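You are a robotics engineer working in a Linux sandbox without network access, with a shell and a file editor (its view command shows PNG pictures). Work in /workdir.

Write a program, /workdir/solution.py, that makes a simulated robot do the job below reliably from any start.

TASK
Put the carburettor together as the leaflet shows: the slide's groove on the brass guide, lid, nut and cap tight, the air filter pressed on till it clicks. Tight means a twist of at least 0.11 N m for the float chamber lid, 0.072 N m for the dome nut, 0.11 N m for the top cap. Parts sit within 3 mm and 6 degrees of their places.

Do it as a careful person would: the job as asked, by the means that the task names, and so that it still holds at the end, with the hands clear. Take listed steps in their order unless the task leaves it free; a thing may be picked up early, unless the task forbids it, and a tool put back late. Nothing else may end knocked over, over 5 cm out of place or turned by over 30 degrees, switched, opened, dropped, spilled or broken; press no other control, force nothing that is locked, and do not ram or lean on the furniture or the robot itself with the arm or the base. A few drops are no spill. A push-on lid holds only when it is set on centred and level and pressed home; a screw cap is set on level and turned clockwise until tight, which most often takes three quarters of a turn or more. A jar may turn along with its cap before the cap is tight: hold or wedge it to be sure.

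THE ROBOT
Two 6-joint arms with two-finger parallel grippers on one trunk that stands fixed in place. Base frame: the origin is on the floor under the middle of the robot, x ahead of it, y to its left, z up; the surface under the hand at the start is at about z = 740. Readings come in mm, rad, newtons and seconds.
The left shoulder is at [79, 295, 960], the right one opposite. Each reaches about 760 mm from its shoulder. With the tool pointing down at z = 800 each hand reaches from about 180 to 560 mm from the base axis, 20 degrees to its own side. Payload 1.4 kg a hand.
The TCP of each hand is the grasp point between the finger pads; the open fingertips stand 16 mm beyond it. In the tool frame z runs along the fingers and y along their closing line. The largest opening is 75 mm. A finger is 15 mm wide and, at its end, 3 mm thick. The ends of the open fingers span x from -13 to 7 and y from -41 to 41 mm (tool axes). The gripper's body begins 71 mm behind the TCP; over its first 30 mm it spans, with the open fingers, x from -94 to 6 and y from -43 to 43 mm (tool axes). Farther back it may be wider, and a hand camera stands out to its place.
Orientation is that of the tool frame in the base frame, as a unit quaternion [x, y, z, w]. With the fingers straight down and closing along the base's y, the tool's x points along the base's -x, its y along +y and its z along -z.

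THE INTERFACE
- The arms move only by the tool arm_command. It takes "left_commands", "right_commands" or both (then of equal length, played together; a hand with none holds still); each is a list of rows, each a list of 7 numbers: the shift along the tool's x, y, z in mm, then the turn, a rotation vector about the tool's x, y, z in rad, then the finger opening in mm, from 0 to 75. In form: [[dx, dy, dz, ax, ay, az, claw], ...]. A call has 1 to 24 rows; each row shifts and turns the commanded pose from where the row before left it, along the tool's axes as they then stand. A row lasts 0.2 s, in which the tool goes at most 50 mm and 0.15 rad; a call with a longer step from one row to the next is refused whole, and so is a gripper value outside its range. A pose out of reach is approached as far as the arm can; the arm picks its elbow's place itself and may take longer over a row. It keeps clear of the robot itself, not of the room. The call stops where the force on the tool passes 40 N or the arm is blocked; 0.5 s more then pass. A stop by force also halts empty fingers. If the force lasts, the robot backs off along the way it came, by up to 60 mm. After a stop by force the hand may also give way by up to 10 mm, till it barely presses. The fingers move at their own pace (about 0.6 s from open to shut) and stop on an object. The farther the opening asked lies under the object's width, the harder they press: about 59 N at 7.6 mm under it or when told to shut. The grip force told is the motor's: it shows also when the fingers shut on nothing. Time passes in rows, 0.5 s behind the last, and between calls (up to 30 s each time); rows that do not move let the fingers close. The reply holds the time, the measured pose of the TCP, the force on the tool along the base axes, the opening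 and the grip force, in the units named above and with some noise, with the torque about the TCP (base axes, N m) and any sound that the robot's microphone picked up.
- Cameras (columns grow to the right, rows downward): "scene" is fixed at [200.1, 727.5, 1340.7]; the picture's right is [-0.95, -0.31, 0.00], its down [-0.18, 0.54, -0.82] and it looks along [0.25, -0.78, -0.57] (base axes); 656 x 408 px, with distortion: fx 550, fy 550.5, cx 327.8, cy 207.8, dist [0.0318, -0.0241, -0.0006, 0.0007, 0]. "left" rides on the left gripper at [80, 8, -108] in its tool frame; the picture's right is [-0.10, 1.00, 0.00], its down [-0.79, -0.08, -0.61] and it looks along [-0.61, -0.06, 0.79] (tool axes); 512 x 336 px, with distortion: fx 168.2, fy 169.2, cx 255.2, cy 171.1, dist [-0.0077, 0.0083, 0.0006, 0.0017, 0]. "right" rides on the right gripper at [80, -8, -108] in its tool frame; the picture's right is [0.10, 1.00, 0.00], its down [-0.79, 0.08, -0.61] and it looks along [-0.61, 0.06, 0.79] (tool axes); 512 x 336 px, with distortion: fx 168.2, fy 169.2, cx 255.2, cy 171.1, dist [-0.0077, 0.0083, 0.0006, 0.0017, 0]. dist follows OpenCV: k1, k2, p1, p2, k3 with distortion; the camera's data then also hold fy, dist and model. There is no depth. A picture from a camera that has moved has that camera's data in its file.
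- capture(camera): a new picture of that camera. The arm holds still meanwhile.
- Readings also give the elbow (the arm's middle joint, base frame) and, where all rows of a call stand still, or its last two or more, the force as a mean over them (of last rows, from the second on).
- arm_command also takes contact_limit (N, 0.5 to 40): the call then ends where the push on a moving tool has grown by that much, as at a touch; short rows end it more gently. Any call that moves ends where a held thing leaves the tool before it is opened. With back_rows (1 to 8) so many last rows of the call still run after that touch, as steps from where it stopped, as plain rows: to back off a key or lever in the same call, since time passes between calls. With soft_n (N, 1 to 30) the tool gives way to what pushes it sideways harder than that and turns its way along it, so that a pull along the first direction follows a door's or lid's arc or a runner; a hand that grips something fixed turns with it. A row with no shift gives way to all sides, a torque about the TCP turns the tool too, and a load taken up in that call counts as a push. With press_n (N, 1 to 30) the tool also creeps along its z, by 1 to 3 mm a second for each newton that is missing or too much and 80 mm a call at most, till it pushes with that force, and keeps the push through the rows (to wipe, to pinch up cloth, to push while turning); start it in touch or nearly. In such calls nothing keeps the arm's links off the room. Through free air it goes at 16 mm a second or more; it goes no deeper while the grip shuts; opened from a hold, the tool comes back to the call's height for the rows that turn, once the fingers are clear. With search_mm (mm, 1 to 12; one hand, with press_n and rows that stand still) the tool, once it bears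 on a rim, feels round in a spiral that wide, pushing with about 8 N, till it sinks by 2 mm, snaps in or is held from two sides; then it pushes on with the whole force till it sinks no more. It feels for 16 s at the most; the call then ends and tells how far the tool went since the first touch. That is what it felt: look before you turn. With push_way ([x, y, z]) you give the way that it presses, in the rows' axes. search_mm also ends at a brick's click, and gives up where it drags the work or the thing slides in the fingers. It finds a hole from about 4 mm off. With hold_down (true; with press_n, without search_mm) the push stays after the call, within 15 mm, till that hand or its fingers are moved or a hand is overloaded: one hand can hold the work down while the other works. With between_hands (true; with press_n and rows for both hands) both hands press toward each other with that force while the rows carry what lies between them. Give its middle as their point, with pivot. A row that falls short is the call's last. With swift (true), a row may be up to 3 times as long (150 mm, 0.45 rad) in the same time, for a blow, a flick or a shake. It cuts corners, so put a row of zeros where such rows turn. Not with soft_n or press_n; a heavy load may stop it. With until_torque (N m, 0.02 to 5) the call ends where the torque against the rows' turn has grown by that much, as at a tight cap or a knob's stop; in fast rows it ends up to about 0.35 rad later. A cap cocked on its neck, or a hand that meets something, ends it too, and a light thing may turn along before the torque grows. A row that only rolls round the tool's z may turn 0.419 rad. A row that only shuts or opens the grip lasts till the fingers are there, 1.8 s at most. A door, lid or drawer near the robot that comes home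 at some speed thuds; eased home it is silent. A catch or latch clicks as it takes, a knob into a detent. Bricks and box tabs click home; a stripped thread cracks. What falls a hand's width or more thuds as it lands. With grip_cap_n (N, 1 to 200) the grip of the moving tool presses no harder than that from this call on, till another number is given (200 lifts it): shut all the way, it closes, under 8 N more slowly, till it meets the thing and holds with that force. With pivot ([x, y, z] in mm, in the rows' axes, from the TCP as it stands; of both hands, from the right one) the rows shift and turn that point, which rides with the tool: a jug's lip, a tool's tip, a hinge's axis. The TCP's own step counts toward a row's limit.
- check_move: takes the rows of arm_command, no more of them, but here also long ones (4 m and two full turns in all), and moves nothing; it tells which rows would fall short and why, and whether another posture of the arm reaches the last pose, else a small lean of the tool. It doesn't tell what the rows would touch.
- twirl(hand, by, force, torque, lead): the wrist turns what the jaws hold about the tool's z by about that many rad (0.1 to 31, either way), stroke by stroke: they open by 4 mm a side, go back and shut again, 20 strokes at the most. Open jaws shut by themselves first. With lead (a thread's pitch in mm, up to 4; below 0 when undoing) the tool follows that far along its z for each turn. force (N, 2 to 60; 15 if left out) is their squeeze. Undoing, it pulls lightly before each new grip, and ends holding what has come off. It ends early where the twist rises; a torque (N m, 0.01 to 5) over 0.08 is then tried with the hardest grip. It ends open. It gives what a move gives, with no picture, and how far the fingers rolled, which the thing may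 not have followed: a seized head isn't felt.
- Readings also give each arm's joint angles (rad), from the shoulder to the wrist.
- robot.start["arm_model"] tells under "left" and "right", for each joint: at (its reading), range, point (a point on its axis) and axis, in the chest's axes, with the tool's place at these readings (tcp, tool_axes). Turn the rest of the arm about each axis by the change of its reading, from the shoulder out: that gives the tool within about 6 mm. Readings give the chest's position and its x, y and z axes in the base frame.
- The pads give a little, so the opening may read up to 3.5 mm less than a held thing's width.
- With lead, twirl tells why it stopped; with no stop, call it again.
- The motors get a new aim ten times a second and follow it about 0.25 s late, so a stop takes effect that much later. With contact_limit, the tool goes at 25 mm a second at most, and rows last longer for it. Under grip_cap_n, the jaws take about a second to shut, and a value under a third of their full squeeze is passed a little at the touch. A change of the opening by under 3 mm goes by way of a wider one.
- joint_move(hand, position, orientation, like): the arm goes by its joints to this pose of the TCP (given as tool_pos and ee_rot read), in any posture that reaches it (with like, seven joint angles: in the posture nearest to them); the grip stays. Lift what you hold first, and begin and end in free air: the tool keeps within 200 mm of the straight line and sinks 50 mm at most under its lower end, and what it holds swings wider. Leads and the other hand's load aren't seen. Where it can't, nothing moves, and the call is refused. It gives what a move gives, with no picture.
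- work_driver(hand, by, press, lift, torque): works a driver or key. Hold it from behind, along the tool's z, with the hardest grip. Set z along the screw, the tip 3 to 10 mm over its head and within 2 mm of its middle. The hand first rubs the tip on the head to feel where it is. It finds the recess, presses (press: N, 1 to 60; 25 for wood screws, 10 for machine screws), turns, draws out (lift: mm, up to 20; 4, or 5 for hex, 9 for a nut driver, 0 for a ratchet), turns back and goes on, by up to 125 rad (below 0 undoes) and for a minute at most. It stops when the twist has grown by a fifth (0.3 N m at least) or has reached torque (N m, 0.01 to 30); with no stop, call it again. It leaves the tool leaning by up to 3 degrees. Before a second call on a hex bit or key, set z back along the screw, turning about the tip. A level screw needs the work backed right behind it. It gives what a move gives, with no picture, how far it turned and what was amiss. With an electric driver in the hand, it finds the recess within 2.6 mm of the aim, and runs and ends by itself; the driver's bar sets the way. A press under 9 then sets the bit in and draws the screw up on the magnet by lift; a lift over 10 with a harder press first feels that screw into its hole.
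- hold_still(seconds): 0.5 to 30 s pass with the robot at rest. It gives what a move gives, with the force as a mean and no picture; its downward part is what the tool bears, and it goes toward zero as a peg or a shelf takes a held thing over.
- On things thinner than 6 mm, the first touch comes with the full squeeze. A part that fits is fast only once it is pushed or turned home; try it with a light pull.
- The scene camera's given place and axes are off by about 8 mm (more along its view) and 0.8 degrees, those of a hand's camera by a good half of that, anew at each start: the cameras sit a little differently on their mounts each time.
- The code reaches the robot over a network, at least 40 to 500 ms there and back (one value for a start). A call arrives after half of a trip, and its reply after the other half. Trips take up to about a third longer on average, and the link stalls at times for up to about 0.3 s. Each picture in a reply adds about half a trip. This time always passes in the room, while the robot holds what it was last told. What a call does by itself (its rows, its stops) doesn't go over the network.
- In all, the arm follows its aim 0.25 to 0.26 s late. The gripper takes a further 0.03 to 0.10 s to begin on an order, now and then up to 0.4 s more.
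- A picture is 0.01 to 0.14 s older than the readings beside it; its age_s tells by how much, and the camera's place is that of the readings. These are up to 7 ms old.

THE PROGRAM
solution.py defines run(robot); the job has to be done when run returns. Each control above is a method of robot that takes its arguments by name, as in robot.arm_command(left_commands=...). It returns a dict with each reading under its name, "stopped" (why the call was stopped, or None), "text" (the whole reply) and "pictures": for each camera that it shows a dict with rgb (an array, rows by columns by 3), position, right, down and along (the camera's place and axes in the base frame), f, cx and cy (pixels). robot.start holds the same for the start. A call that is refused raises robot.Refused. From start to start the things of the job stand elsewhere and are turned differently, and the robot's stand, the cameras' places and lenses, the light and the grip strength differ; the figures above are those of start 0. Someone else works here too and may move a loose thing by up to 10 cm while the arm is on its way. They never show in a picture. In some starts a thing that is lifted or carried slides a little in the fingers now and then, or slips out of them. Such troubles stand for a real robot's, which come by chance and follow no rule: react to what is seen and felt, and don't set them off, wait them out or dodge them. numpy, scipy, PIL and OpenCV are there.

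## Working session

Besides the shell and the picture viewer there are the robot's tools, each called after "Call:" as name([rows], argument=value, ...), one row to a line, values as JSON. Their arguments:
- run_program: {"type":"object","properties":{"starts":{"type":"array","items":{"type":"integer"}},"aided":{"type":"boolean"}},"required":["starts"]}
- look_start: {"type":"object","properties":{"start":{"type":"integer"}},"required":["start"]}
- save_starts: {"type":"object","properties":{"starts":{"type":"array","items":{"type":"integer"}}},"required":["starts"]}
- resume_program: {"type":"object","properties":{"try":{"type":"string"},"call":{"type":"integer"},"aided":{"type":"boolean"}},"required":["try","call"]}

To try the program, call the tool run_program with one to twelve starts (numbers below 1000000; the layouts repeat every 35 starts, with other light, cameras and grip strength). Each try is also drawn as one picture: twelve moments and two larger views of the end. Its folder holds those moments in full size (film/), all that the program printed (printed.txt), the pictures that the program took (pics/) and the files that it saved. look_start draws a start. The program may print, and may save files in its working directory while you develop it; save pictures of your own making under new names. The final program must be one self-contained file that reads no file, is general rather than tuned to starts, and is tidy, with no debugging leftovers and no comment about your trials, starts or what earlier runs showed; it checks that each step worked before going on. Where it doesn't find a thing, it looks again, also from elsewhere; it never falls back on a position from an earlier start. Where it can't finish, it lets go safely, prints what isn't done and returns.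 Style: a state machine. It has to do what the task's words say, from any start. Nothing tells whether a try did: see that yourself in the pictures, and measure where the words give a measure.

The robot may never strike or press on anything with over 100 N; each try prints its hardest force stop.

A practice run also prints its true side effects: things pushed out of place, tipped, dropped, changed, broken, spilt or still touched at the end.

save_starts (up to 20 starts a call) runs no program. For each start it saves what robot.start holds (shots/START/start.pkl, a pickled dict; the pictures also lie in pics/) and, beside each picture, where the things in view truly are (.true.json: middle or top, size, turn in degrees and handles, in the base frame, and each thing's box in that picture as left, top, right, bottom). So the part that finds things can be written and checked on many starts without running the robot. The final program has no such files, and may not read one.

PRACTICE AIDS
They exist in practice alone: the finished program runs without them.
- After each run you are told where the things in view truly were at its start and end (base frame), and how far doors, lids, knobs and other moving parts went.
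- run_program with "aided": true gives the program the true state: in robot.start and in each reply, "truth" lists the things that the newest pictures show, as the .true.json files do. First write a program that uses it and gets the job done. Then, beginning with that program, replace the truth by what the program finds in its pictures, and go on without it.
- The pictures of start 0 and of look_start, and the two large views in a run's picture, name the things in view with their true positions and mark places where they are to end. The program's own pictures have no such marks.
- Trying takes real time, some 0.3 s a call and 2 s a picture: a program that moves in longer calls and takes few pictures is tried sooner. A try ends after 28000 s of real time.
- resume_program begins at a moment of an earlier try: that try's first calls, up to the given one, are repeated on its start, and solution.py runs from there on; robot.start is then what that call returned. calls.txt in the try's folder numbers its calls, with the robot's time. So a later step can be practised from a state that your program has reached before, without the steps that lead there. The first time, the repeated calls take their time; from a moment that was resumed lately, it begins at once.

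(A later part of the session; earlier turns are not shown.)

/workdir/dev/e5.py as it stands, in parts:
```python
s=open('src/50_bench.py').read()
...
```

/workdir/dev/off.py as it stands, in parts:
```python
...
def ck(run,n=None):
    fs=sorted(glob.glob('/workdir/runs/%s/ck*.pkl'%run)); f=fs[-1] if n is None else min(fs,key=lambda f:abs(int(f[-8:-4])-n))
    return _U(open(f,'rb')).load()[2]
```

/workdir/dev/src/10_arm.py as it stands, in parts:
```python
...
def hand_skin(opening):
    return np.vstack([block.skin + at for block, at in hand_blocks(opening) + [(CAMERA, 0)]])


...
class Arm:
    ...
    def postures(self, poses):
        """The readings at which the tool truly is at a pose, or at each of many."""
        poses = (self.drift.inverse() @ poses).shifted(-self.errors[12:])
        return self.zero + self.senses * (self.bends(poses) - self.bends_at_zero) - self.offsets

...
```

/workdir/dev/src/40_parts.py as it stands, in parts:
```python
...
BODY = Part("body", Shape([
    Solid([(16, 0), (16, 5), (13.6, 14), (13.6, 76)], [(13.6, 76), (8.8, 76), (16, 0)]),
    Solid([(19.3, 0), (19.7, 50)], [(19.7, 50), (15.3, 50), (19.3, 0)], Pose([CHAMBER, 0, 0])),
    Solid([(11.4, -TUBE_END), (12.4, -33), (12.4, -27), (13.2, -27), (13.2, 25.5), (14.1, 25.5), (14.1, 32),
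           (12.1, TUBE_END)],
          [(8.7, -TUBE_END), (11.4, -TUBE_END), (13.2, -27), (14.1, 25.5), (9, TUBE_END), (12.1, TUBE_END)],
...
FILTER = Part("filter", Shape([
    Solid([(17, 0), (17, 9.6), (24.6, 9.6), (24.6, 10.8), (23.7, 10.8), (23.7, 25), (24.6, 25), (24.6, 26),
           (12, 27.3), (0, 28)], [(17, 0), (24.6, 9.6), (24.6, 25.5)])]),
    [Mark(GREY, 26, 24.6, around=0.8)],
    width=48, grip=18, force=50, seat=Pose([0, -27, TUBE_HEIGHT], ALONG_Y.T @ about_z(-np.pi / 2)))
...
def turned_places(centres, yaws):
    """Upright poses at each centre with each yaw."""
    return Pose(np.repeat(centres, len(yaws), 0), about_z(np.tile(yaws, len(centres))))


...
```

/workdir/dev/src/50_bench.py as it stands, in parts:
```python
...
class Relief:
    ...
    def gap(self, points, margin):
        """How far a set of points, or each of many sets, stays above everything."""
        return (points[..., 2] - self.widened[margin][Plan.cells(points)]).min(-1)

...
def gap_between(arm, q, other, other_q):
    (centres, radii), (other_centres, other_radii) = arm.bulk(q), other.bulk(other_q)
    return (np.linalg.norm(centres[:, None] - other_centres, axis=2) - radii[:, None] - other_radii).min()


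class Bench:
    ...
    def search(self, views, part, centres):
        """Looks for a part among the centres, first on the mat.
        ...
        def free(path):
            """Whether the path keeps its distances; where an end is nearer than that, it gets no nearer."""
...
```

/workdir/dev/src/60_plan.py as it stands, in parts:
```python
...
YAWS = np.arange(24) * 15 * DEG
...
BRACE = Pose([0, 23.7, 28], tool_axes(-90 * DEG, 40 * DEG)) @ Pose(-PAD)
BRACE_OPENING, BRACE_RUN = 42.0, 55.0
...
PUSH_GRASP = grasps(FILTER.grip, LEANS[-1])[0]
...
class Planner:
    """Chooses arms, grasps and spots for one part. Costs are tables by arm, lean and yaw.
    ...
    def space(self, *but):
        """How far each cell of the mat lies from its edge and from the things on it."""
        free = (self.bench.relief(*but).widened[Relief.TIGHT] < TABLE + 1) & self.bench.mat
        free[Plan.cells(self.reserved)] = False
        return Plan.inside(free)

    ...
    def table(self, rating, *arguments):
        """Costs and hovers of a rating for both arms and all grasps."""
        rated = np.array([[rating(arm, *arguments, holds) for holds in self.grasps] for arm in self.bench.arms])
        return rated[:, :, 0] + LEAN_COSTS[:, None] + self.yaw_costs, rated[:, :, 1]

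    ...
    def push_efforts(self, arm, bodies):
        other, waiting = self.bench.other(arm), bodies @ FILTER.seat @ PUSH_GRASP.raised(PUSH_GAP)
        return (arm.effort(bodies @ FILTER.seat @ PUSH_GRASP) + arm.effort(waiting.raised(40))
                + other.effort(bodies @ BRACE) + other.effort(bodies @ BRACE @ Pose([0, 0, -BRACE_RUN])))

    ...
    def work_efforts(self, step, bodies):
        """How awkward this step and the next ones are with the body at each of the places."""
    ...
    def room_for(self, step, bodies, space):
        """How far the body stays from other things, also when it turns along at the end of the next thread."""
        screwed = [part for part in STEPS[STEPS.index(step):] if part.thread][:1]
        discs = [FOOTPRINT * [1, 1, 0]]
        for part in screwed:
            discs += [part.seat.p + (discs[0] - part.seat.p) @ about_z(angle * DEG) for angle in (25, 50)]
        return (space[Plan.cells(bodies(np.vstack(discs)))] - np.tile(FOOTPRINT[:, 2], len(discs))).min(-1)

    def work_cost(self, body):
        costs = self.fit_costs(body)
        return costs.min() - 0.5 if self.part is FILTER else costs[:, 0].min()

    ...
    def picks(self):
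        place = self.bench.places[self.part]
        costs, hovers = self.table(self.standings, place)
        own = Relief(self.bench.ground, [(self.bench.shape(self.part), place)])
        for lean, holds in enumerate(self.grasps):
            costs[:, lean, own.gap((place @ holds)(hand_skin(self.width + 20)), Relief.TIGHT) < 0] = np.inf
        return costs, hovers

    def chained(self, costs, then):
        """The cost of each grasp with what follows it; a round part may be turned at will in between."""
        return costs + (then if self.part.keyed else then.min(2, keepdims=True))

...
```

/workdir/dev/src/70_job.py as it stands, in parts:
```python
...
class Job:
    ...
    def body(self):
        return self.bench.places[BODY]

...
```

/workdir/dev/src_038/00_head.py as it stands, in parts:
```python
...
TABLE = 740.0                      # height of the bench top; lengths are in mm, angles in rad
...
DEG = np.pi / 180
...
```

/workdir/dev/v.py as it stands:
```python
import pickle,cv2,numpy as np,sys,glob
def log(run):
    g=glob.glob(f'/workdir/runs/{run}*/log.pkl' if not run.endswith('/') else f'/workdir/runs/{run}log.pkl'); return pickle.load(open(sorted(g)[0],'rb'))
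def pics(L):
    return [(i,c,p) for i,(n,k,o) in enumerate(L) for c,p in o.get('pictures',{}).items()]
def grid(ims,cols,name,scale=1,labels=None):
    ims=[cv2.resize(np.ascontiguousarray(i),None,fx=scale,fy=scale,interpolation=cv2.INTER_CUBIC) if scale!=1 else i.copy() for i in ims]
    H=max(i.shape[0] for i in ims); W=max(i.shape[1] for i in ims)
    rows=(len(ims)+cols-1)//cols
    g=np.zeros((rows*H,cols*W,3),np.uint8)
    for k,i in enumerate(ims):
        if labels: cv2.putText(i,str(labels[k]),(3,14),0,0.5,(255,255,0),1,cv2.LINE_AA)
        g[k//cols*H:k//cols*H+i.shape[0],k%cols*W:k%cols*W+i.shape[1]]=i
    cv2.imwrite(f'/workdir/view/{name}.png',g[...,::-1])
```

Call:
run_program(starts=[36,39,41,42,44,46,48,49,50,51,52,54], aided=true)

```text
start 36: the program ran to its end; ended at 3591 s after 1541 calls; force stops 0; side effects: none; picture: runs/039_start36/film.png
truly, at the start (base frame, mm): carburettor body middle [500.0, -96.0, 778.0], turned -35.0 degrees; brass float middle [437.0, 164.0, 758.0], turned 85.0 degrees; fuel union middle [377.0, 95.0, 745.0], turned -77.0 degrees; throttle slide middle [274.0, -67.0, 757.0], turned -75.0 degrees; slide spring middle [352.0, -65.0, 755.0], turned 159.0 degrees; float chamber lid middle [268.0, 61.0, 757.0], turned 61.0 degrees; dome nut middle [406.0, 6.0, 748.0], turned 109.0 degrees; top cap middle [311.0, -204.0, 754.0], turned 118.0 degrees; air filter middle [241.0, 163.0, 754.0], turned -149.0 degrees; sprocket middle [475.0, 290.0, 761.0], turned -70.0 degrees; carburettor leaflet middle [683.0, 8.0, 873.0], turned -89.0 degrees; wheel hub middle [475.0, 455.0, 768.0], turned -90.0 degrees
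truly, at the end (base frame, mm): carburettor body middle [388.0, -15.0, 778.0], turned 151.0 degrees; fuel union middle [419.0, -27.0, 807.0], turned 162.0 degrees; float chamber lid middle [413.0, -24.0, 802.0], turned -10.0 degrees; dome nut middle [413.0, -24.0, 820.0], turned 71.0 degrees; top cap middle [373.0, -2.0, 825.0], turned 66.0 degrees; air filter middle [392.0, 33.0, 774.0], turned -29.0 degrees; sprocket middle [475.0, 290.0, 761.0], turned -70.0 degrees; wheel hub middle [475.0, 455.0, 768.0], turned -90.0 degrees
CHOOSE: the nut makes no headway
STRAIGHTEN: the union's spout is not clearly in sight
Not done: the union's spout is 7 degrees off
flo@34 lid@97 uni@270 nut@304 nut@852 sli@1184 spr@1220 cap@1292 fil@1451 @1536 calls 1541 pics 334 real 3601 s cpu 199

start 39: the program ran to its end; ended at 4185 s after 2019 calls; force stops 0; side effects: none; picture: runs/039_start39/film.png
truly, at the start (base frame, mm): carburettor body middle [352.0, -102.0, 778.0], turned -17.0 degrees; brass float middle [536.0, 24.0, 758.0], turned -72.0 degrees; fuel union middle [346.0, 138.0, 745.0], turned 96.0 degrees; throttle slide middle [476.0, 74.0, 757.0], turned -42.0 degrees; slide spring middle [490.0, 181.0, 755.0], turned -46.0 degrees; float chamber lid middle [431.0, 5.0, 757.0], turned 91.0 degrees; dome nut middle [303.0, 75.0, 748.0], turned 165.0 degrees; top cap middle [246.0, 82.0, 754.0], turned 16.0 degrees; air filter middle [564.0, 171.0, 754.0], turned -178.0 degrees; sprocket middle [525.0, 390.0, 761.0], turned -70.0 degrees
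truly, at the end (base frame, mm): carburettor body middle [357.0, 187.0, 778.0], turned -151.0 degrees; fuel union middle [384.0, 207.0, 807.0], turned -152.0 degrees; float chamber lid middle [378.0, 203.0, 802.0], turned -165.0 degrees; dome nut middle [378.0, 203.0, 820.0], turned -170.0 degrees; top cap middle [337.0, 181.0, 825.0], turned 122.0 degrees; air filter middle [318.0, 216.0, 774.0], turned 29.0 degrees; sprocket middle [525.0, 390.0, 761.0], turned -70.0 degrees; wheel hub middle [525.0, 555.0, 768.0], turned -90.0 degrees
CHOOSE: the filter makes no headway
CHOOSE: the filter makes no headway
SET_DOWN: the filter makes no headway
The carburettor is put together.
flo@35 lid@75 uni@255 nut@301 sli@538 spr@580 cap@618 fil@721 fil@1028 fil@1345 @2013 calls 2019 pics 436 real 5120 s cpu 496

start 41: the program ran to its end; ended at 1830 s after 858 calls; force stops 0; side effects: none; picture: runs/039_start41/film.png
truly, at the start (base frame, mm): carburettor body middle [542.0, -80.0, 778.0], turned 25.0 degrees; brass float middle [389.0, 63.0, 758.0], turned -81.0 degrees; fuel union middle [549.0, 138.0, 745.0], turned -66.0 degrees; throttle slide middle [402.0, -149.0, 757.0], turned 146.0 degrees; slide spring middle [434.0, -20.0, 755.0], turned 2.0 degrees; float chamber lid middle [262.0, 138.0, 757.0], turned 76.0 degrees; dome nut middle [445.0, -135.0, 748.0], turned -122.0 degrees; top cap middle [355.0, -68.0, 754.0], turned -77.0 degrees; air filter middle [490.0, 36.0, 754.0], turned -99.0 degrees; sprocket middle [525.0, 290.0, 761.0], turned -70.0 degrees; wheel hub middle [525.0, 455.0, 768.0], turned -90.0 degrees
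truly, at the end (base frame, mm): carburettor body middle [381.0, 14.0, 778.0], turned 150.0 degrees; fuel union middle [412.0, 2.0, 807.0], turned 151.0 degrees; float chamber lid middle [405.0, 5.0, 802.0], turned 140.0 degrees; dome nut middle [405.0, 5.0, 820.0], turned -63.0 degrees; top cap middle [365.0, 28.0, 825.0], turned 58.0 degrees; air filter middle [385.0, 63.0, 774.0], turned -30.0 degrees; sprocket middle [525.0, 290.0, 761.0], turned -70.0 degrees; wheel hub middle [525.0, 455.0, 768.0], turned -90.0 degrees
The carburettor is put together.
flo@34 lid@81 uni@267 nut@363 sli@581 spr@622 cap@659 fil@777 @854 calls 858 pics 161 real 2001 s cpu 94

start 42: the program ran to its end; ended at 2109 s after 1038 calls; force stops 0; side effects: none; picture: runs/039_start42/film.png
truly, at the start (base frame, mm): carburettor body middle [458.0, 105.0, 778.0], turned 148.0 degrees; brass float middle [550.0, 261.0, 758.0], turned -127.0 degrees; fuel union middle [417.0, 16.0, 745.0], turned -10.0 degrees; throttle slide middle [541.0, 153.0, 757.0], turned -6.0 degrees; slide spring middle [562.0, 86.0, 755.0], turned -179.0 degrees; float chamber lid middle [365.0, 84.0, 757.0], turned -97.0 degrees; dome nut middle [594.0, 93.0, 748.0], turned 14.0 degrees; top cap middle [416.0, -35.0, 754.0], turned -123.0 degrees; air filter middle [612.0, 7.0, 754.0], turned -127.0 degrees
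truly, at the end (base frame, mm): carburettor body middle [376.0, 66.0, 778.0], turned -177.0 degrees; fuel union middle [408.0, 72.0, 807.0], turned -174.0 degrees; float chamber lid middle [401.0, 71.0, 802.0], turned 61.0 degrees; dome nut middle [401.0, 71.0, 820.0], turned -120.0 degrees; top cap middle [356.0, 69.0, 825.0], turned 19.0 degrees; air filter middle [354.0, 109.0, 774.0], turned 3.0 degrees; sprocket middle [575.0, 440.0, 761.0], turned -70.0 degrees
the slide has slid in the fingers
The carburettor is put together.
flo@35 lid@75 uni@211 nut@282 sli@726 spr@826 cap@866 fil@971 @1033 calls 1038 pics 198 real 2255 s cpu 138

start 44: the program ran to its end; ended at 1756 s after 944 calls; force stops 0; side effects: none; picture: runs/039_start44/film.png
truly, at the start (base frame, mm): carburettor body middle [414.0, -138.0, 778.0], turned -1.0 degrees; brass float middle [434.0, -56.0, 758.0], turned 71.0 degrees; fuel union middle [557.0, 75.0, 745.0], turned -97.0 degrees; throttle slide middle [617.0, -92.0, 757.0], turned -79.0 degrees; slide spring middle [600.0, -126.0, 755.0], turned -152.0 degrees; float chamber lid middle [528.0, -157.0, 757.0], turned -111.0 degrees; dome nut middle [412.0, 23.0, 748.0], turned -89.0 degrees; top cap middle [611.0, -229.0, 754.0], turned 55.0 degrees; air filter middle [564.0, -20.0, 754.0], turned 3.0 degrees
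truly, at the end (base frame, mm): carburettor body middle [412.0, -7.0, 778.0], turned 151.0 degrees; fuel union middle [442.0, -19.0, 807.0], turned 150.0 degrees; float chamber lid middle [436.0, -16.0, 802.0], turned -20.0 degrees; dome nut middle [436.0, -16.0, 820.0], turned -127.0 degrees; top cap middle [396.0, 7.0, 825.0], turned 147.0 degrees; air filter middle [416.0, 42.0, 774.0], turned 151.0 degrees; sprocket middle [625.0, 240.0, 761.0], turned -70.0 degrees; wheel hub middle [625.0, 405.0, 768.0], turned -90.0 degrees
The carburettor is put together.
flo@34 lid@64 uni@235 nut@300 sli@581 spr@643 cap@695 fil@848 @939 calls 944 pics 196 real 1985 s cpu 110

start 46: the program ran to its end; ended at 2088 s after 1089 calls; force stops 0; side effects: none; picture: runs/039_start46/film.png
truly, at the start (base frame, mm): carburettor body middle [388.0, -34.0, 778.0], turned -152.0 degrees; brass float middle [550.0, -98.0, 758.0], turned 18.0 degrees; fuel union middle [547.0, 57.0, 745.0], turned 30.0 degrees; throttle slide middle [345.0, -153.0, 757.0], turned -41.0 degrees; slide spring middle [570.0, -55.0, 755.0], turned 126.0 degrees; float chamber lid middle [370.0, 208.0, 757.0], turned 73.0 degrees; dome nut middle [576.0, 160.0, 748.0], turned 151.0 degrees; top cap middle [448.0, -132.0, 754.0], turned -55.0 degrees; air filter middle [607.0, 38.0, 754.0], turned -1.0 degrees; sprocket middle [625.0, 340.0, 761.0], turned -70.0 degrees
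truly, at the end (base frame, mm): carburettor body middle [404.0, -13.0, 778.0], turned 150.0 degrees; fuel union middle [435.0, -26.0, 807.0], turned 149.0 degrees; float chamber lid middle [428.0, -22.0, 802.0], turned 0.0 degrees; dome nut middle [428.0, -22.0, 820.0], turned 74.0 degrees; top cap middle [388.0, 0.0, 825.0], turned 147.0 degrees; air filter middle [408.0, 35.0, 774.0], turned 150.0 degrees; sprocket middle [625.0, 340.0, 761.0], turned -70.0 degrees
STRAIGHTEN: the union's spout is not clearly in sight
The carburettor is put together.
flo@34 lid@83 uni@340 nut@414 sli@709 spr@749 cap@823 fil@981 @1084 calls 1089 pics 202 real 2245 s cpu 115

start 48: the program ran to its end; ended at 2289 s after 1086 calls; force stops 0; side effects: none; picture: runs/039_start48/film.png
truly, at the start (base frame, mm): carburettor body middle [259.0, -84.0, 778.0], turned 99.0 degrees; brass float middle [479.0, -43.0, 758.0], turned -166.0 degrees; fuel union middle [343.0, -75.0, 745.0], turned -78.0 degrees; throttle slide middle [428.0, 0.0, 757.0], turned -143.0 degrees; slide spring middle [352.0, -167.0, 755.0], turned 22.0 degrees; float chamber lid middle [266.0, 136.0, 757.0], turned -143.0 degrees; dome nut middle [300.0, -221.0, 748.0], turned 150.0 degrees; top cap middle [399.0, 68.0, 754.0], turned 145.0 degrees; air filter middle [487.0, -206.0, 754.0], turned -10.0 degrees; sprocket middle [475.0, 290.0, 761.0], turned -70.0 degrees; carburettor leaflet middle [700.0, -26.0, 873.0], turned -98.0 degrees
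truly, at the end (base frame, mm): carburettor body middle [280.0, -86.0, 778.0], turned 6.0 degrees; fuel union middle [248.0, -93.0, 807.0], turned 3.0 degrees; float chamber lid middle [255.0, -93.0, 802.0], turned 131.0 degrees; dome nut middle [255.0, -93.0, 820.0], turned 106.0 degrees; top cap middle [300.0, -88.0, 825.0], turned 155.0 degrees; air filter middle [304.0, -128.0, 774.0], turned -174.0 degrees; sprocket middle [475.0, 290.0, 761.0], turned -70.0 degrees; wheel hub middle [475.0, 455.0, 768.0], turned -90.0 degrees
the union has slid in the fingers
The carburettor is put together.
flo@35 lid@74 uni@305 nut@381 sli@807 spr@853 cap@887 fil@1024 @1082 calls 1086 pics 210 real 2353 s cpu 110

start 49: the program ran to its end; ended at 1873 s after 1039 calls; force stops 0; side effects: none; picture: runs/039_start49/film.png
truly, at the start (base frame, mm): carburettor body middle [489.0, 126.0, 778.0], turned -101.0 degrees; brass float middle [469.0, -120.0, 758.0], turned -79.0 degrees; fuel union middle [564.0, 47.0, 745.0], turned -113.0 degrees; throttle slide middle [560.0, -40.0, 757.0], turned 162.0 degrees; slide spring middle [422.0, 0.0, 755.0], turned 71.0 degrees; float chamber lid middle [478.0, 0.0, 757.0], turned -13.0 degrees; dome nut middle [517.0, -57.0, 748.0], turned -4.0 degrees; top cap middle [566.0, 141.0, 754.0], turned 137.0 degrees; air filter middle [603.0, -134.0, 754.0], turned -55.0 degrees; sprocket middle [575.0, 340.0, 761.0], turned -70.0 degrees
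truly, at the end (base frame, mm): carburettor body middle [397.0, 37.0, 778.0], turned 150.0 degrees; fuel union middle [427.0, 24.0, 807.0], turned 150.0 degrees; float chamber lid middle [421.0, 27.0, 802.0], turned 111.0 degrees; dome nut middle [421.0, 27.0, 820.0], turned 40.0 degrees; top cap middle [381.0, 50.0, 825.0], turned 148.0 degrees; air filter middle [401.0, 85.0, 774.0], turned 150.0 degrees; sprocket middle [575.0, 340.0, 761.0], turned -70.0 degrees; wheel hub middle [575.0, 505.0, 768.0], turned -90.0 degrees
The carburettor is put together.
flo@34 lid@99 uni@335 nut@409 sli@662 spr@720 cap@750 fil@918 @1035 calls 1039 pics 197 real 2035 s cpu 119

start 50: the program ran to its end; ended at 1745 s after 887 calls; force stops 0; side effects: none; picture: runs/039_start50/film.png
truly, at the start (base frame, mm): carburettor body middle [530.0, 55.0, 778.0], turned 158.0 degrees; brass float middle [513.0, 166.0, 758.0], turned 89.0 degrees; fuel union middle [441.0, 122.0, 745.0], turned -170.0 degrees; throttle slide middle [414.0, 167.0, 757.0], turned 0.0 degrees; slide spring middle [351.0, -73.0, 755.0], turned -21.0 degrees; float chamber lid middle [340.0, -162.0, 757.0], turned -65.0 degrees; dome nut middle [443.0, 34.0, 748.0], turned -59.0 degrees; top cap middle [314.0, 59.0, 754.0], turned 166.0 degrees; air filter middle [249.0, -17.0, 754.0], turned -107.0 degrees; sprocket middle [525.0, 340.0, 761.0], turned -70.0 degrees
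truly, at the end (base frame, mm): carburettor body middle [362.0, -10.0, 778.0], turned 30.0 degrees; fuel union middle [336.0, -29.0, 807.0], turned 28.0 degrees; float chamber lid middle [342.0, -26.0, 802.0], turned 146.0 degrees; dome nut middle [342.0, -26.0, 820.0], turned 128.0 degrees; top cap middle [382.0, -3.0, 825.0], turned 52.0 degrees; air filter middle [402.0, -38.0, 774.0], turned 29.0 degrees; sprocket middle [525.0, 340.0, 761.0], turned -70.0 degrees; wheel hub middle [525.0, 505.0, 768.0], turned -90.0 degrees
The carburettor is put together.
flo@35 lid@109 uni@265 nut@309 sli@557 spr@608 cap@644 fil@795 @882 calls 887 pics 167 real 1904 s cpu 99

start 51: the program ran to its end; ended at 5395 s after 2996 calls; force stops 0; side effects: none; picture: runs/039_start51/film.png
truly, at the start (base frame, mm): carburettor body middle [413.0, -7.0, 778.0], turned 14.0 degrees; brass float middle [570.0, 21.0, 758.0], turned 91.0 degrees; fuel union middle [342.0, -159.0, 745.0], turned 46.0 degrees; throttle slide middle [649.0, 49.0, 757.0], turned 23.0 degrees; slide spring middle [619.0, -101.0, 755.0], turned 38.0 degrees; float chamber lid middle [515.0, 160.0, 757.0], turned -38.0 degrees; dome nut middle [468.0, -98.0, 748.0], turned 8.0 degrees; top cap middle [584.0, 78.0, 754.0], turned 80.0 degrees; air filter middle [360.0, 183.0, 754.0], turned -11.0 degrees; sprocket middle [625.0, 340.0, 761.0], turned -70.0 degrees
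truly, at the end (base frame, mm): carburettor body middle [423.0, 8.0, 778.0], turned -165.0 degrees; fuel union middle [454.0, 21.0, 807.0], turned -164.0 degrees; float chamber lid middle [447.0, 19.0, 802.0], turned -145.0 degrees; dome nut middle [447.0, 19.0, 820.0], turned 65.0 degrees; top cap middle [403.0, 7.0, 825.0], turned -160.0 degrees; air filter middle [360.0, 183.0, 754.0], turned -11.0 degrees; sprocket middle [625.0, 340.0, 761.0], turned -70.0 degrees
the nut has slid in the fingers
CHOOSE: the filter makes no headway
CHOOSE: the filter makes no headway
SET_DOWN: the filter makes no headway
SET_DOWN: the filter makes no headway
CHOOSE: the filter makes no headway
CHOOSE: the filter makes no headway
Not done: the filter is not fitted
flo@35 lid@97 uni@323 nut@385 sli@683 spr@761 cap@829 fil@987 fil@1312 fil@1615 fil@2669 fil@2994 calls 2996 pics 636 real 6738 s cpu 519

start 52: the program ran to its end; ended at 2074 s after 1208 calls; force stops 0; side effects: none; picture: runs/039_start52/film.png
truly, at the start (base frame, mm): carburettor body middle [424.0, -131.0, 778.0], turned 83.0 degrees; brass float middle [372.0, 163.0, 758.0], turned 14.0 degrees; fuel union middle [488.0, -43.0, 745.0], turned -28.0 degrees; throttle slide middle [346.0, -137.0, 757.0], turned 36.0 degrees; slide spring middle [584.0, -58.0, 755.0], turned 92.0 degrees; float chamber lid middle [548.0, 124.0, 757.0], turned 44.0 degrees; dome nut middle [368.0, 16.0, 748.0], turned -137.0 degrees; top cap middle [537.0, -204.0, 754.0], turned 28.0 degrees; air filter middle [467.0, 61.0, 754.0], turned 26.0 degrees; sprocket middle [575.0, 290.0, 761.0], turned -70.0 degrees
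truly, at the end (base frame, mm): carburettor body middle [374.0, -62.0, 778.0], turned 30.0 degrees; fuel union middle [348.0, -81.0, 807.0], turned 32.0 degrees; float chamber lid middle [354.0, -78.0, 802.0], turned 14.0 degrees; dome nut middle [354.0, -78.0, 820.0], turned -120.0 degrees; top cap middle [394.0, -55.0, 825.0], turned -149.0 degrees; air filter middle [414.0, -89.0, 774.0], turned 31.0 degrees; sprocket middle [575.0, 290.0, 761.0], turned -70.0 degrees; wheel hub middle [575.0, 455.0, 768.0], turned -90.0 degrees
The carburettor is put together.
flo@34 lid@101 uni@515 nut@566 sli@875 spr@923 cap@993 fil@1116 @1204 calls 1208 pics 207 real 2207 s cpu 107

start 54: the program ran to its end; ended at 2050 s after 1028 calls; force stops 0; side effects: none; picture: runs/039_start54/film.png
truly, at the start (base frame, mm): carburettor body middle [434.0, -96.0, 778.0], turned 165.0 degrees; brass float middle [188.0, -20.0, 758.0], turned -63.0 degrees; fuel union middle [292.0, -35.0, 745.0], turned -164.0 degrees; throttle slide middle [428.0, 62.0, 757.0], turned -162.0 degrees; slide spring middle [250.0, -133.0, 755.0], turned -13.0 degrees; float chamber lid middle [443.0, -209.0, 757.0], turned 38.0 degrees; dome nut middle [191.0, -127.0, 748.0], turned -135.0 degrees; top cap middle [314.0, 29.0, 754.0], turned -121.0 degrees; air filter middle [330.0, -118.0, 754.0], turned -84.0 degrees; sprocket middle [475.0, 290.0, 761.0], turned -70.0 degrees; carburettor leaflet middle [645.0, -43.0, 873.0], turned -90.0 degrees
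truly, at the end (base frame, mm): carburettor body middle [376.0, -5.0, 778.0], turned 30.0 degrees; fuel union middle [349.0, -24.0, 807.0], turned 25.0 degrees; float chamber lid middle [356.0, -21.0, 802.0], turned -145.0 degrees; dome nut middle [356.0, -21.0, 820.0], turned 7.0 degrees; top cap middle [395.0, 2.0, 825.0], turned -163.0 degrees; air filter middle [416.0, -33.0, 774.0], turned -150.0 degrees; sprocket middle [475.0, 290.0, 761.0], turned -70.0 degrees; wheel hub middle [475.0, 455.0, 768.0], turned -90.0 degrees
The carburettor is put together.
flo@34 lid@91 uni@250 nut@300 sli@631 spr@680 cap@767 fil@926 @1023 calls 1028 pics 190 real 2190 s cpu 105
```

```bash
cd /workdir/runs; awk '$1>=987 && $1<1120' 039_start51/log.txt | grep -vE "sight|grip miss|search" | cut -c1-150 | head -40; echo; awk '$1>=721' 039_start39/log.txt | grep -E "errand" | cut -c15-150 | uniq -c | head -30
```

```text
 987  1982    CHECKED cap proud 0.6 share 0.70 TRUE(cap 436,-72 z70 y46 t0) TRUE(bod 418,-82 z0 y41 t0)
 987  1982 CHOOSE filter
 987  1982    errand body right lean 0 (array([390.,   0.]), -165)
 987  1982 FETCH filter
 998  2002    load body [-0.2  1.1  0.1] 0.53 vs(-12.5 -6.8 0.3 y-1) 
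 998  2002 SET_DOWN filter
1001  2012    load body [-0.   0.1  0. ] 0.52 vs(-10.5 -6.1 0.2 y-1 TILT2) 
1006  2022    stood [387.5  -1.  740.6]
1010  2027 CHOOSE filter
1010  2027    errand body left lean 0 (array([390.,   0.]), -165)
1010  2027 FETCH filter
1029  2073    load body [ 0.1 -1.  -0. ] 0.49 vs(-9.2 -5.6 -0.1 y0 TILT2) 
1029  2073 SET_DOWN filter
1031  2076    load body [ 0.1 -0.  -0. ] 0.49 vs(-9.5 -5.0 -0.1 y0) 
1037  2088    stood [386.8   0.9 738.7]
1041  2092 CHOOSE filter
1041  2092    errand body left lean 0 (array([390.,   0.]), -165)
1041  2092 FETCH filter
1056  2117    load body [-0.  -1.1 -0. ] 0.50 vs(-9.3 -4.7 0.1 y0 TILT2) 
1056  2117 SET_DOWN filter
1058  2119    load body [ 0.   0.1 -0. ] 0.50 vs(-9.9 -4.9 0.3 y0) 
1067  2136    stood [386.5  -1.1 739.4]
1071  2140 CHOOSE filter
1071  2140    errand body left lean 0 (array([390.,   0.]), -165)
1071  2140 FETCH filter
1083  2161    load body [ 0.  -0.9 -0. ] 0.50 vs(-9.4 -5.1 0.7 y-1) 
1083  2161 SET_DOWN filter
1085  2163    load body [ 0.   0.1 -0. ] 0.53 vs(-9.1 -5.2 0.8 y0) 
1090  2174    stood [385.1   0.1 739.5]
1094  2178 CHOOSE filter
1094  2178    errand body left lean 0 (array([390.,   0.]), -165)
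1094  2178 FETCH filter
1106  2199    load body [-0.  -0.7 -0. ] 0.49 vs(-8.8 -5.1 0.3 y-0) 
1106  2199 SET_DOWN filter
1108  2202    load body [ 0.1 -0.  -0. ] 0.47 vs(-9.1 -6.0 0.3 y-1) 
1114  2213    stood [391.9   0.2 739.3]
1118  2218 CHOOSE filter
1118  2218    errand body left lean 0 (array([390.,   0.]), -165)
1118  2218 FETCH filter

     11 errand body left lean 0 (array([390.,   0.]), -150)
      1 errand body right lean 0 (array([390.,   0.]), -150)
     31 errand body left lean 0 (array([390.,   0.]), -150)
      1 errand body left lean 0 (array([410., 170.]), -165)
      1 errand body left lean 0 (array([330., 180.]), -150)
      1 errand filter left lean 50 None
```

```bash
cd /workdir/runs; for s in 36 54 42 48; do echo == $s; grep -E "spout|STRAIGHTEN|LOOSEN|stroke.*TRUE\(nut|CHECKED nut|TROUBLE|errand body" 039_start$s/log.txt | awk '/STRAIGHTEN/{f=1} f' | sed -E 's/proud.*lag//; s/TRUE\(uni [^y]*y/u/; s/TRUE\(bod [^y]*y/b/; s/TRUE\(nut [^y]*y/n/; s/ t[01]\)//g; s/^ *[0-9]+ +[0-9]+ +//; s/STRAIGHTEN nut/\nS/; s/spout //; s/\(array//' | tr '\n' ';' | sed 's/;;/ | /g' | cut -c1-2600; echo; done
```

```text
== 36
;S;7.9 u150 b142;7.5 u150 b142;7.4 u150 b142 | S;8.1 u143 b135;6.4 u143 b135;7.4 u143 b135 | S;7.0 u136 b128;6.7 u136 b128;8.9 u136 b128 | S;11.5 u128 b121;9.0 u128 b121;7.2 u128 b121 | S;9.9 u119 b111;11.5 u119 b111;10.1 u119 b111 | S;7.7 u109 b101;6.5 u109 b101;7.6 u109 b101 | S;10.8 u102 b94;11.8 u102 b94;10.9 u102 b94;stroke -87 along -59 turned 2149  51 0.31 n-57;CHECKED nut proud 1.3 share 0.39 n-57 b35;8.5 u42 b35;8.2 u42 b35;7.6 u42 b35;errand body left lean 0 ([320.,  10.]), -45);LOOSEN nut;stroke 59 along -9 turned 2112  -20 -0.14 n-91 | S;63.7 u8 b-54;63.3 u8 b-54;62.5 u8 b-54 | S;64.1 u8 b-54;64.0 u8 b-54;63.5 u8 b-54 | S;32.5 u-32 b-64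;32.9 u-32 b-64;31.3 u-32 b-64 | S;14.3 u-53 b-85;32.9 u-53 b-85;30.3 u-53 b-85;32.6 u-53 b-85 | S;31.7 u-53 b-85;32.3 u-53 b-85;30.9 u-53 b-85 | S;-2.7 u-85 b-116;31.9 u-85 b-116;30.2 u-85 b-116;32.7 u-85 b-116 | S;32.0 u-85 b-116;30.2 u-85 b-116;30.5 u-85 b-116 | S;32.1 u-115 b-146;31.3 u-115 b-146;31.7 u-115 b-146 | S;31.5 u-115 b-146;30.7 u-115 b-146;31.9 u-115 b-146 | S;31.8 u-146 b-177;31.2 u-146 b-177;31.3 u-146 b-177 | S;31.6 u-146 b-177;30.6 u-146 b-177;30.7 u-146 b-177;TROUBLE CHOOSE the nut makes no headway | S;31.1 u-176 b153;30.8 u-176 b153;31.4 u-176 b153;errand body left lean 0 ([300.,  20.]), 135);stroke -95 along -61 turned 2147  46 0.3 n-20;CHECKED nut proud 0.5 share 0.74 n-20 b74;6.0 u80 b74;7.9 u80 b74;7.1 u80 b74;LOOSEN nut;stroke 59 along -0 turned 2121  -35 -0.15 n38 | S;63.7 u137 b74;64.9 u137 b74;63.8 u137 b74 | S;65.0 u137 b74;64.7 u137 b74;64.4 u137 b74 | S;28.8 u97 b66;29.5 u97 b66;31.8 u97 b66 | S;-0.3 u67 b37;33.8 u67 b37;32.8 u67 b37;33.3 u67 b37 | S;34.6 u67 b37;34.1 u67 b37;33.5 u67 b37 | S;-8.8 u34 b11;27.0 u34 b11;24.6 u34 b11;26.0 u34 b11 | S;-2.4 u8 b-16;25.4 u8 b-16;24.1 u8 b-16;25.8 u8 b-16 | S;-2.2 u-17 b-41;-7.6 u-17 b-41;-1.1 u-17 b-41;25.2 u-17 b-41;24.1 u-17 b-41;TROUBLE STRAIGHTEN the union's is not clearly in sight | S;23.9 u-17 b-41;25.1 u-17 b-41;25.3 u-17 b-41 | S;-0.8 u-42 b-66;24.6 u-42 b-66;24.7 u-42 b-66;errand body right lean 0 ([330.,   0.]), -30);stroke -87 along -56 turned 2152  -19 0.28 n-178;CHECKED nut proud 1.6 share 0.52 n-178 b-85;6.2 u-78 b-85;6.8 u-78 b-85;7.3 u-78 b-85;errand body right lean 0 ([390.,   0.]), 150);

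== 54
;S;None u157 b161;-1.8 u157 b161;None u157 b161;-2.1 u157 b161 | S;None u158 b162;-0.9 u158 b162;None u158 b162;0.0 u158 b162;stroke -89 along -42 turned 2166  46 0.27 n97;CHECKED nut proud 3.0 share 0.66 n97 b120;-1.6 u115 b120;-2.1 u115 b120;-4.0 u115 b120;errand body right lean 0 ([390.,   0.]), 30);

== 42
;S;None u108 b113;-6.5 u108 b113;None u108 b113;-6.1 u108 b113 | S;None u117 b113;None u117 b113;1.1 u117 b113;2.9 u117 b113;errand body left lean 0 ([380.,  70.]), -135);stroke -91 along 0 turned 2210  -14 0.07 n-31;stroke -29 along -0 turned 2238  -23 0.2 n-60;stroke -28 along -10 turned 2256  -37 0.33 n-89;CHECKED nut proud 2.1 share 0.64 n-89 b-146;1.9 u-143 b-146;3.7 u-143 b-146;0.4 u-143 b-146;

== 48
;S;-4.8 u71 b76;-5.5 u71 b76;-5.1 u71 b76 | S;-5.5 u78 b82;-5.7 u78 b82;-3.8 u78 b82 | S;-4.5 u85 b89;-4.4 u85 b89;-5.0 u85 b89 | S;None u90 b94;None u90 b94;-8.6 u90 b94;-5.2 u90 b94;-5.9 u90 b94 | S;None u98 b102;None u98 b102;-7.1 u98 b102;-6.6 u98 b102;-7.2 u98 b102 | S;None u107 b111;None u107 b111;-6.6 u107 b111;-5.7 u107 b111;-6.5 u107 b111 | S;None u115 b119;None u115 b119;-6.6 u115 b119;-4.8 u115 b119;-7.4 u115 b119;stroke -89 along -52 turned 2155  50 0.29 n165;CHECKED nut proud 0.8 share 0.54 n165 b67;-6.4 u62 b67;-4.8 u62 b67;-6.0 u62 b67;LOOSEN nut;stroke 59 along 0 turned 2121  -31 -0.17 n-136 | S;-2.7 u65 b67;-2.9 u65 b67;-2.7 u65 b67 | S;3.5 u71 b66;4.0 u71 b66;3.5 u71 b66 | S;1.9 u68 b66;1.2 u68 b66;2.2 u68 b66;stroke -87 along -28 turned 2179  45 0.28 n137;CHECKED nut proud 0.1 share 0.75 n137 b38;-1.1 u35 b38;-1.2 u35 b38;-2.1 u35 b38;
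```

```bash
cd /workdir/dev; cat > t62.py <<'EOF'
import glob,re,numpy as np,sys
S={'lid':[],'nut':[],'cap':[]}
for f in sorted(sum((glob.glob('/workdir/runs/%s_start*/log.txt'%p) for p in sys.argv[1:]),[])):
    L={'lid':[],'nut':[],'cap':[]}
    for l in open(f):
        m=re.search(r'stroke (-\d+) along (-?\d+) turned (\d+).*lag (-?\d+) (-?[\d.]+) TRUE\((...)',l)
        if m: L[m[6]].append([float(x) for x in m.groups()[:5]])
    out=f.split('/')[-2][9:]
    for k,a in L.items():
        a=np.array(a)
        if not len(a) or not (a[:,1]<-8).any(): continue
        i=np.argmax(a[:,1]<-8); free=a[max(i-5,0):i]; net=a[i,3:]-np.median(free[:,3:],0); S[k].append([*net,a[i,2]])
        out+=' | %s %4d al%3d lag%3d tz %.2f (%.2f)'%(k,a[i,2],-a[i,1],*net,np.median(free[:,4]))
    print(out)
for k,a in S.items(): print(k,np.percentile(np.array(a),[0,10,50,90,100],axis=0).T.round(2).tolist())
EOF
python t62.py 038 039; awk '$1>=560 && $1<=700' ../runs/039_start42/log.txt | grep -E "stroke|errand|STRAI" | cut -c1-130
```

```text
10 | lid 1079 al 13 lag-24 tz 0.20 (0.11) | nut 2176 al 31 lag-26 tz 0.14 (0.10) | cap 1077 al 31 lag-18 tz 0.17 (0.09)
18 | lid 1068 al 39 lag 31 tz 0.22 (0.13) | nut 2188 al 20 lag 18 tz 0.17 (0.11) | cap 1082 al 26 lag 21 tz 0.21 (0.13)
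22 | lid 1082 al 20 lag 21 tz 0.25 (0.13) | nut 2186 al 22 lag 15 tz 0.16 (0.13) | cap 1082 al 25 lag 29 tz 0.24 (0.13)
24 | lid 1081 al 22 lag 37 tz 0.21 (0.11) | nut 2190 al 19 lag 20 tz 0.15 (0.10) | cap 1078 al 30 lag 27 tz 0.18 (0.09)
25 | lid 1083 al 10 lag-25 tz 0.23 (0.11) | nut 2167 al 41 lag-19 tz 0.21 (0.11) | cap 1081 al 27 lag-19 tz 0.23 (0.11)
26 | lid 1079 al 13 lag-29 tz 0.27 (0.12) | nut 2181 al 27 lag 74 tz 0.10 (0.12) | cap 1079 al 29 lag -9 tz 0.14 (0.11)
28 | lid 1085 al 28 lag 24 tz 0.30 (0.10) | cap 1077 al 31 lag-72 tz 0.17 (0.14)
29 | lid 1078 al 14 lag-25 tz 0.26 (0.11) | nut 2181 al 27 lag-22 tz 0.23 (0.08) | cap 1078 al 29 lag-28 tz 0.31 (0.10)
30 | lid 1073 al 19 lag-25 tz 0.23 (0.08) | nut 2163 al 45 lag 26 tz 0.23 (0.13) | cap 1080 al 28 lag 20 tz 0.20 (0.16)
32 | lid 1074 al 21 lag 23 tz 0.23 (0.11) | nut 2189 al 19 lag 14 tz 0.08 (0.10) | cap 1076 al 32 lag-16 tz 0.17 (0.11)
34 | lid 1077 al 14 lag 30 tz 0.22 (0.10) | nut 2169 al 39 lag 19 tz 0.21 (0.10) | cap 1072 al 36 lag 14 tz 0.10 (0.11)
8 | lid 1077 al 14 lag-27 tz 0.25 (0.11) | nut 2178 al 30 lag-16 tz 0.18 (0.10) | cap 1071 al 37 lag-24 tz 0.19 (0.12)
36 | lid 1078 al 14 lag 25 tz 0.18 (0.11) | nut 2149 al 59 lag 63 tz 0.19 (0.12) | cap 1076 al 31 lag 26 tz 0.18 (0.11)
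39 | lid 1077 al 16 lag 27 tz 0.23 (0.13) | nut 2171 al 37 lag 57 tz 0.13 (0.14) | cap 1077 al 31 lag 22 tz 0.24 (0.14)
41 | lid 1078 al 14 lag-32 tz 0.24 (0.08) | nut 2186 al 23 lag-71 tz 0.11 (0.10) | cap 1078 al 30 lag 23 tz 0.19 (0.10)
42 | lid 1079 al 28 lag-28 tz 0.18 (0.13) | nut 2256 al 10 lag-17 tz 0.21 (0.12) | cap 1080 al 28 lag-29 tz 0.22 (0.10)
44 | lid 1082 al 10 lag 23 tz 0.21 (0.14) | nut 2191 al 17 lag 18 tz 0.08 (0.09) | cap 1082 al 27 lag 23 tz 0.21 (0.10)
46 | lid 1078 al 14 lag 25 tz 0.22 (0.12) | nut 2167 al 41 lag  9 tz 0.21 (0.10) | cap 1081 al 26 lag 24 tz 0.23 (0.12)
48 | lid 1074 al 15 lag-49 tz 0.19 (0.15) | nut 2155 al 52 lag 23 tz 0.23 (0.06) | cap 1080 al 28 lag-31 tz 0.22 (0.11)
49 | lid 1075 al 24 lag-25 tz 0.24 (0.15) | nut 2163 al 46 lag-24 tz 0.20 (0.12) | cap 1080 al 28 lag-16 tz 0.20 (0.12)
50 | lid 1077 al 16 lag 25 tz 0.21 (0.09) | nut 2157 al 51 lag 65 tz 0.15 (0.11) | cap 1078 al 29 lag 18 tz 0.14 (0.10)
51 | lid 1081 al 12 lag 26 tz 0.24 (0.14) | nut 2150 al 58 lag 19 tz 0.20 (0.12) | cap 1085 al 23 lag 18 tz 0.13 (0.14)
52 | lid 1075 al 22 lag 24 tz 0.27 (0.15) | nut 2166 al 43 lag 17 tz 0.16 (0.12) | cap 1079 al 29 lag 25 tz 0.20 (0.11)
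54 | lid 1084 al 10 lag 21 tz 0.27 (0.13) | nut 2166 al 42 lag 19 tz 0.14 (0.13) | cap 1064 al 44 lag 20 tz 0.13 (0.13)
lid [[-49.0, -28.7, 22.0, 29.1, 37.0], [0.18, 0.19, 0.23, 0.27, 0.3], [1068.0, 1074.0, 1078.0, 1082.7, 1085.0]]
nut [[-71.0, -23.6, 18.0, 61.8, 74.0], [0.08, 0.1, 0.17, 0.23, 0.23], [2149.0, 2155.4, 2171.0, 2189.8, 2256.0]]
cap [[-72.0, -28.7, 18.0, 25.7, 29.0], [0.1, 0.13, 0.2, 0.24, 0.31], [1064.0, 1073.2, 1078.5, 1082.0, 1085.0]]
 566  1146    stroke -74 along -0 turned 1628 proud 2.7 share 0.70 op 12.9 tip 78.4 lag -22 0.16 TRUE(nut 478,86 z74 y68 t0)
 576  1165    stroke -74 along -0 turned 1702 proud 2.9 share 0.49 op 14.4 tip 77.1 lag -27 0.13 TRUE(nut 478,86 z73 y-5 t0)
 586  1184    stroke -74 along 0 turned 1777 proud 1.8 share 0.38 op 14.8 tip 78.5 lag -22 0.13 TRUE(nut 478,86 z73 y-79 t0)
 594  1201    stroke -74 along -0 turned 1850 proud 2.2 share 0.54 op 14.4 tip 77.5 lag -21 0.12 TRUE(nut 478,86 z73 y-154 t0)
 603  1218    stroke -74 along -0 turned 1924 proud 2.4 share 0.63 op 12.9 tip 78.2 lag -18 0.12 TRUE(nut 477,86 z73 y129 t0)
 611  1233    stroke -74 along 0 turned 1998 proud 1.6 share 0.58 op 14.1 tip 77.4 lag -17 0.12 TRUE(nut 477,86 z73 y57 t0)
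 619  1249    stroke -74 along 0 turned 2072 proud 1.8 share 0.26 op 14.8 tip 77.4 lag -24 0.11 TRUE(nut 477,86 z72 y-16 t0)
 627  1264    stroke -47 along -1 turned 2118 proud 1.8 share 0.29 op 14.8 tip 76.4 lag -20 0.15 TRUE(nut 477,86 z72 y-63 t0)
 628  1267 STRAIGHTEN nut
 652  1327 STRAIGHTEN nut
 662  1354    errand body left lean 0 (array([380.,  70.]), -135)
```

```bash
cd /workdir/dev; cat > t63.py <<'EOF'
from off import *
for run,n in (('039_start51',1010),('039_start39',1028)):
    J=ck(run,n); B=J.bench; pl=Planner(B,BODY); print(run,{p.name:P.p[:2].round() for p,P in B.places.items()},J.body.yaw/DEG,B.stand_margin)
    centres = np.array([(x, y, TABLE) for x in range(290, 500, 10) for y in range(-180, 181, 10)], float)
    bodies = turned_places(centres, YAWS); room = pl.room_for(FILTER, bodies, pl.space(BODY)); bodies=bodies[room>5]
    e=pl.work_efforts(FILTER,bodies); print(len(e),(e<20).sum(),e.min()); W=Planner(B,FILTER,without=BODY); picks,_=pl.picks()
    for i in np.argsort(e)[:4]:
        b=bodies[i]; print('  ',b.p[:2],round(b.yaw/DEG),e[i],W.work_cost(b),pl.chained(picks,pl.table(pl.standings,b)[0]).min())
        for arm in B.arms:
            if np.isfinite(W.push_efforts(arm,b)):
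                other=B.other(arm); pushing, bracing = b @ FILTER.seat @ PUSH_GRASP, b @ BRACE
                print('      ',arm.side,W.bare.gap(np.vstack([pushing(hand_skin(75)), bracing(hand_skin(BRACE_OPENING))]),16),gap_between(arm, arm.postures(pushing), other, other.postures(bracing)))
    im=np.dstack([B.mat*120,np.clip((B.ground-TABLE)*5,0,255),(B.ground>TABLE+1)*200]).astype(np.uint8); cv2.imwrite('/workdir/view/%s.png'%run[-2:],im)
cv2.imwrite('/workdir/view/a.png',np.hstack([cv2.imread('/workdir/view/%d.png'%i) for i in (51,39)]))
EOF
python t63.py
```

```text
039_start51 {'filter': array([351., 178.]), 'body': array([388.,  -2.])} -164.20278594357904 20.0
8625 1654 0.3263731184102253
   [400. 140.] 150 0.3263731184102253 inf 0.23318500563701414
       left 18.90422007348036 7.492271039792229
   [390. 130.] 150 0.34025607921200685 inf 0.23434897583172248
       left 18.90422007348036 7.49946334744358
   [400. 130.] 150 0.3429019047681064 inf 0.23393282425195527
       left 18.90422007348036 7.37711378534236
   [380. 120.] 150 0.35507775628629823 inf 0.23585747377665972
       left 18.90422007348036 7.505421191037286
039_start39 {'filter': array([554., 170.]), 'body': array([389.,  -2.])} -149.7617797762807 20.0
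14502 3471 0.22090998548197907
   [330. 180.] 135 0.22090998548197907 inf 0.2651696554552074
       left 18.90422007348036 13.79009869915393
   [320. 180.] 135 0.22520890466892685 inf 0.26374959299520295
       left 18.90422007348036 13.904029786372504
   [310. 180.] 135 0.22988671261453764 inf 0.2623146955974708
       left 18.90422007348036 14.019445278597416
   [330. 170.] 135 0.23100306872763296 inf 0.2625743082827325
       left 18.90422007348036 13.741328604665128
```

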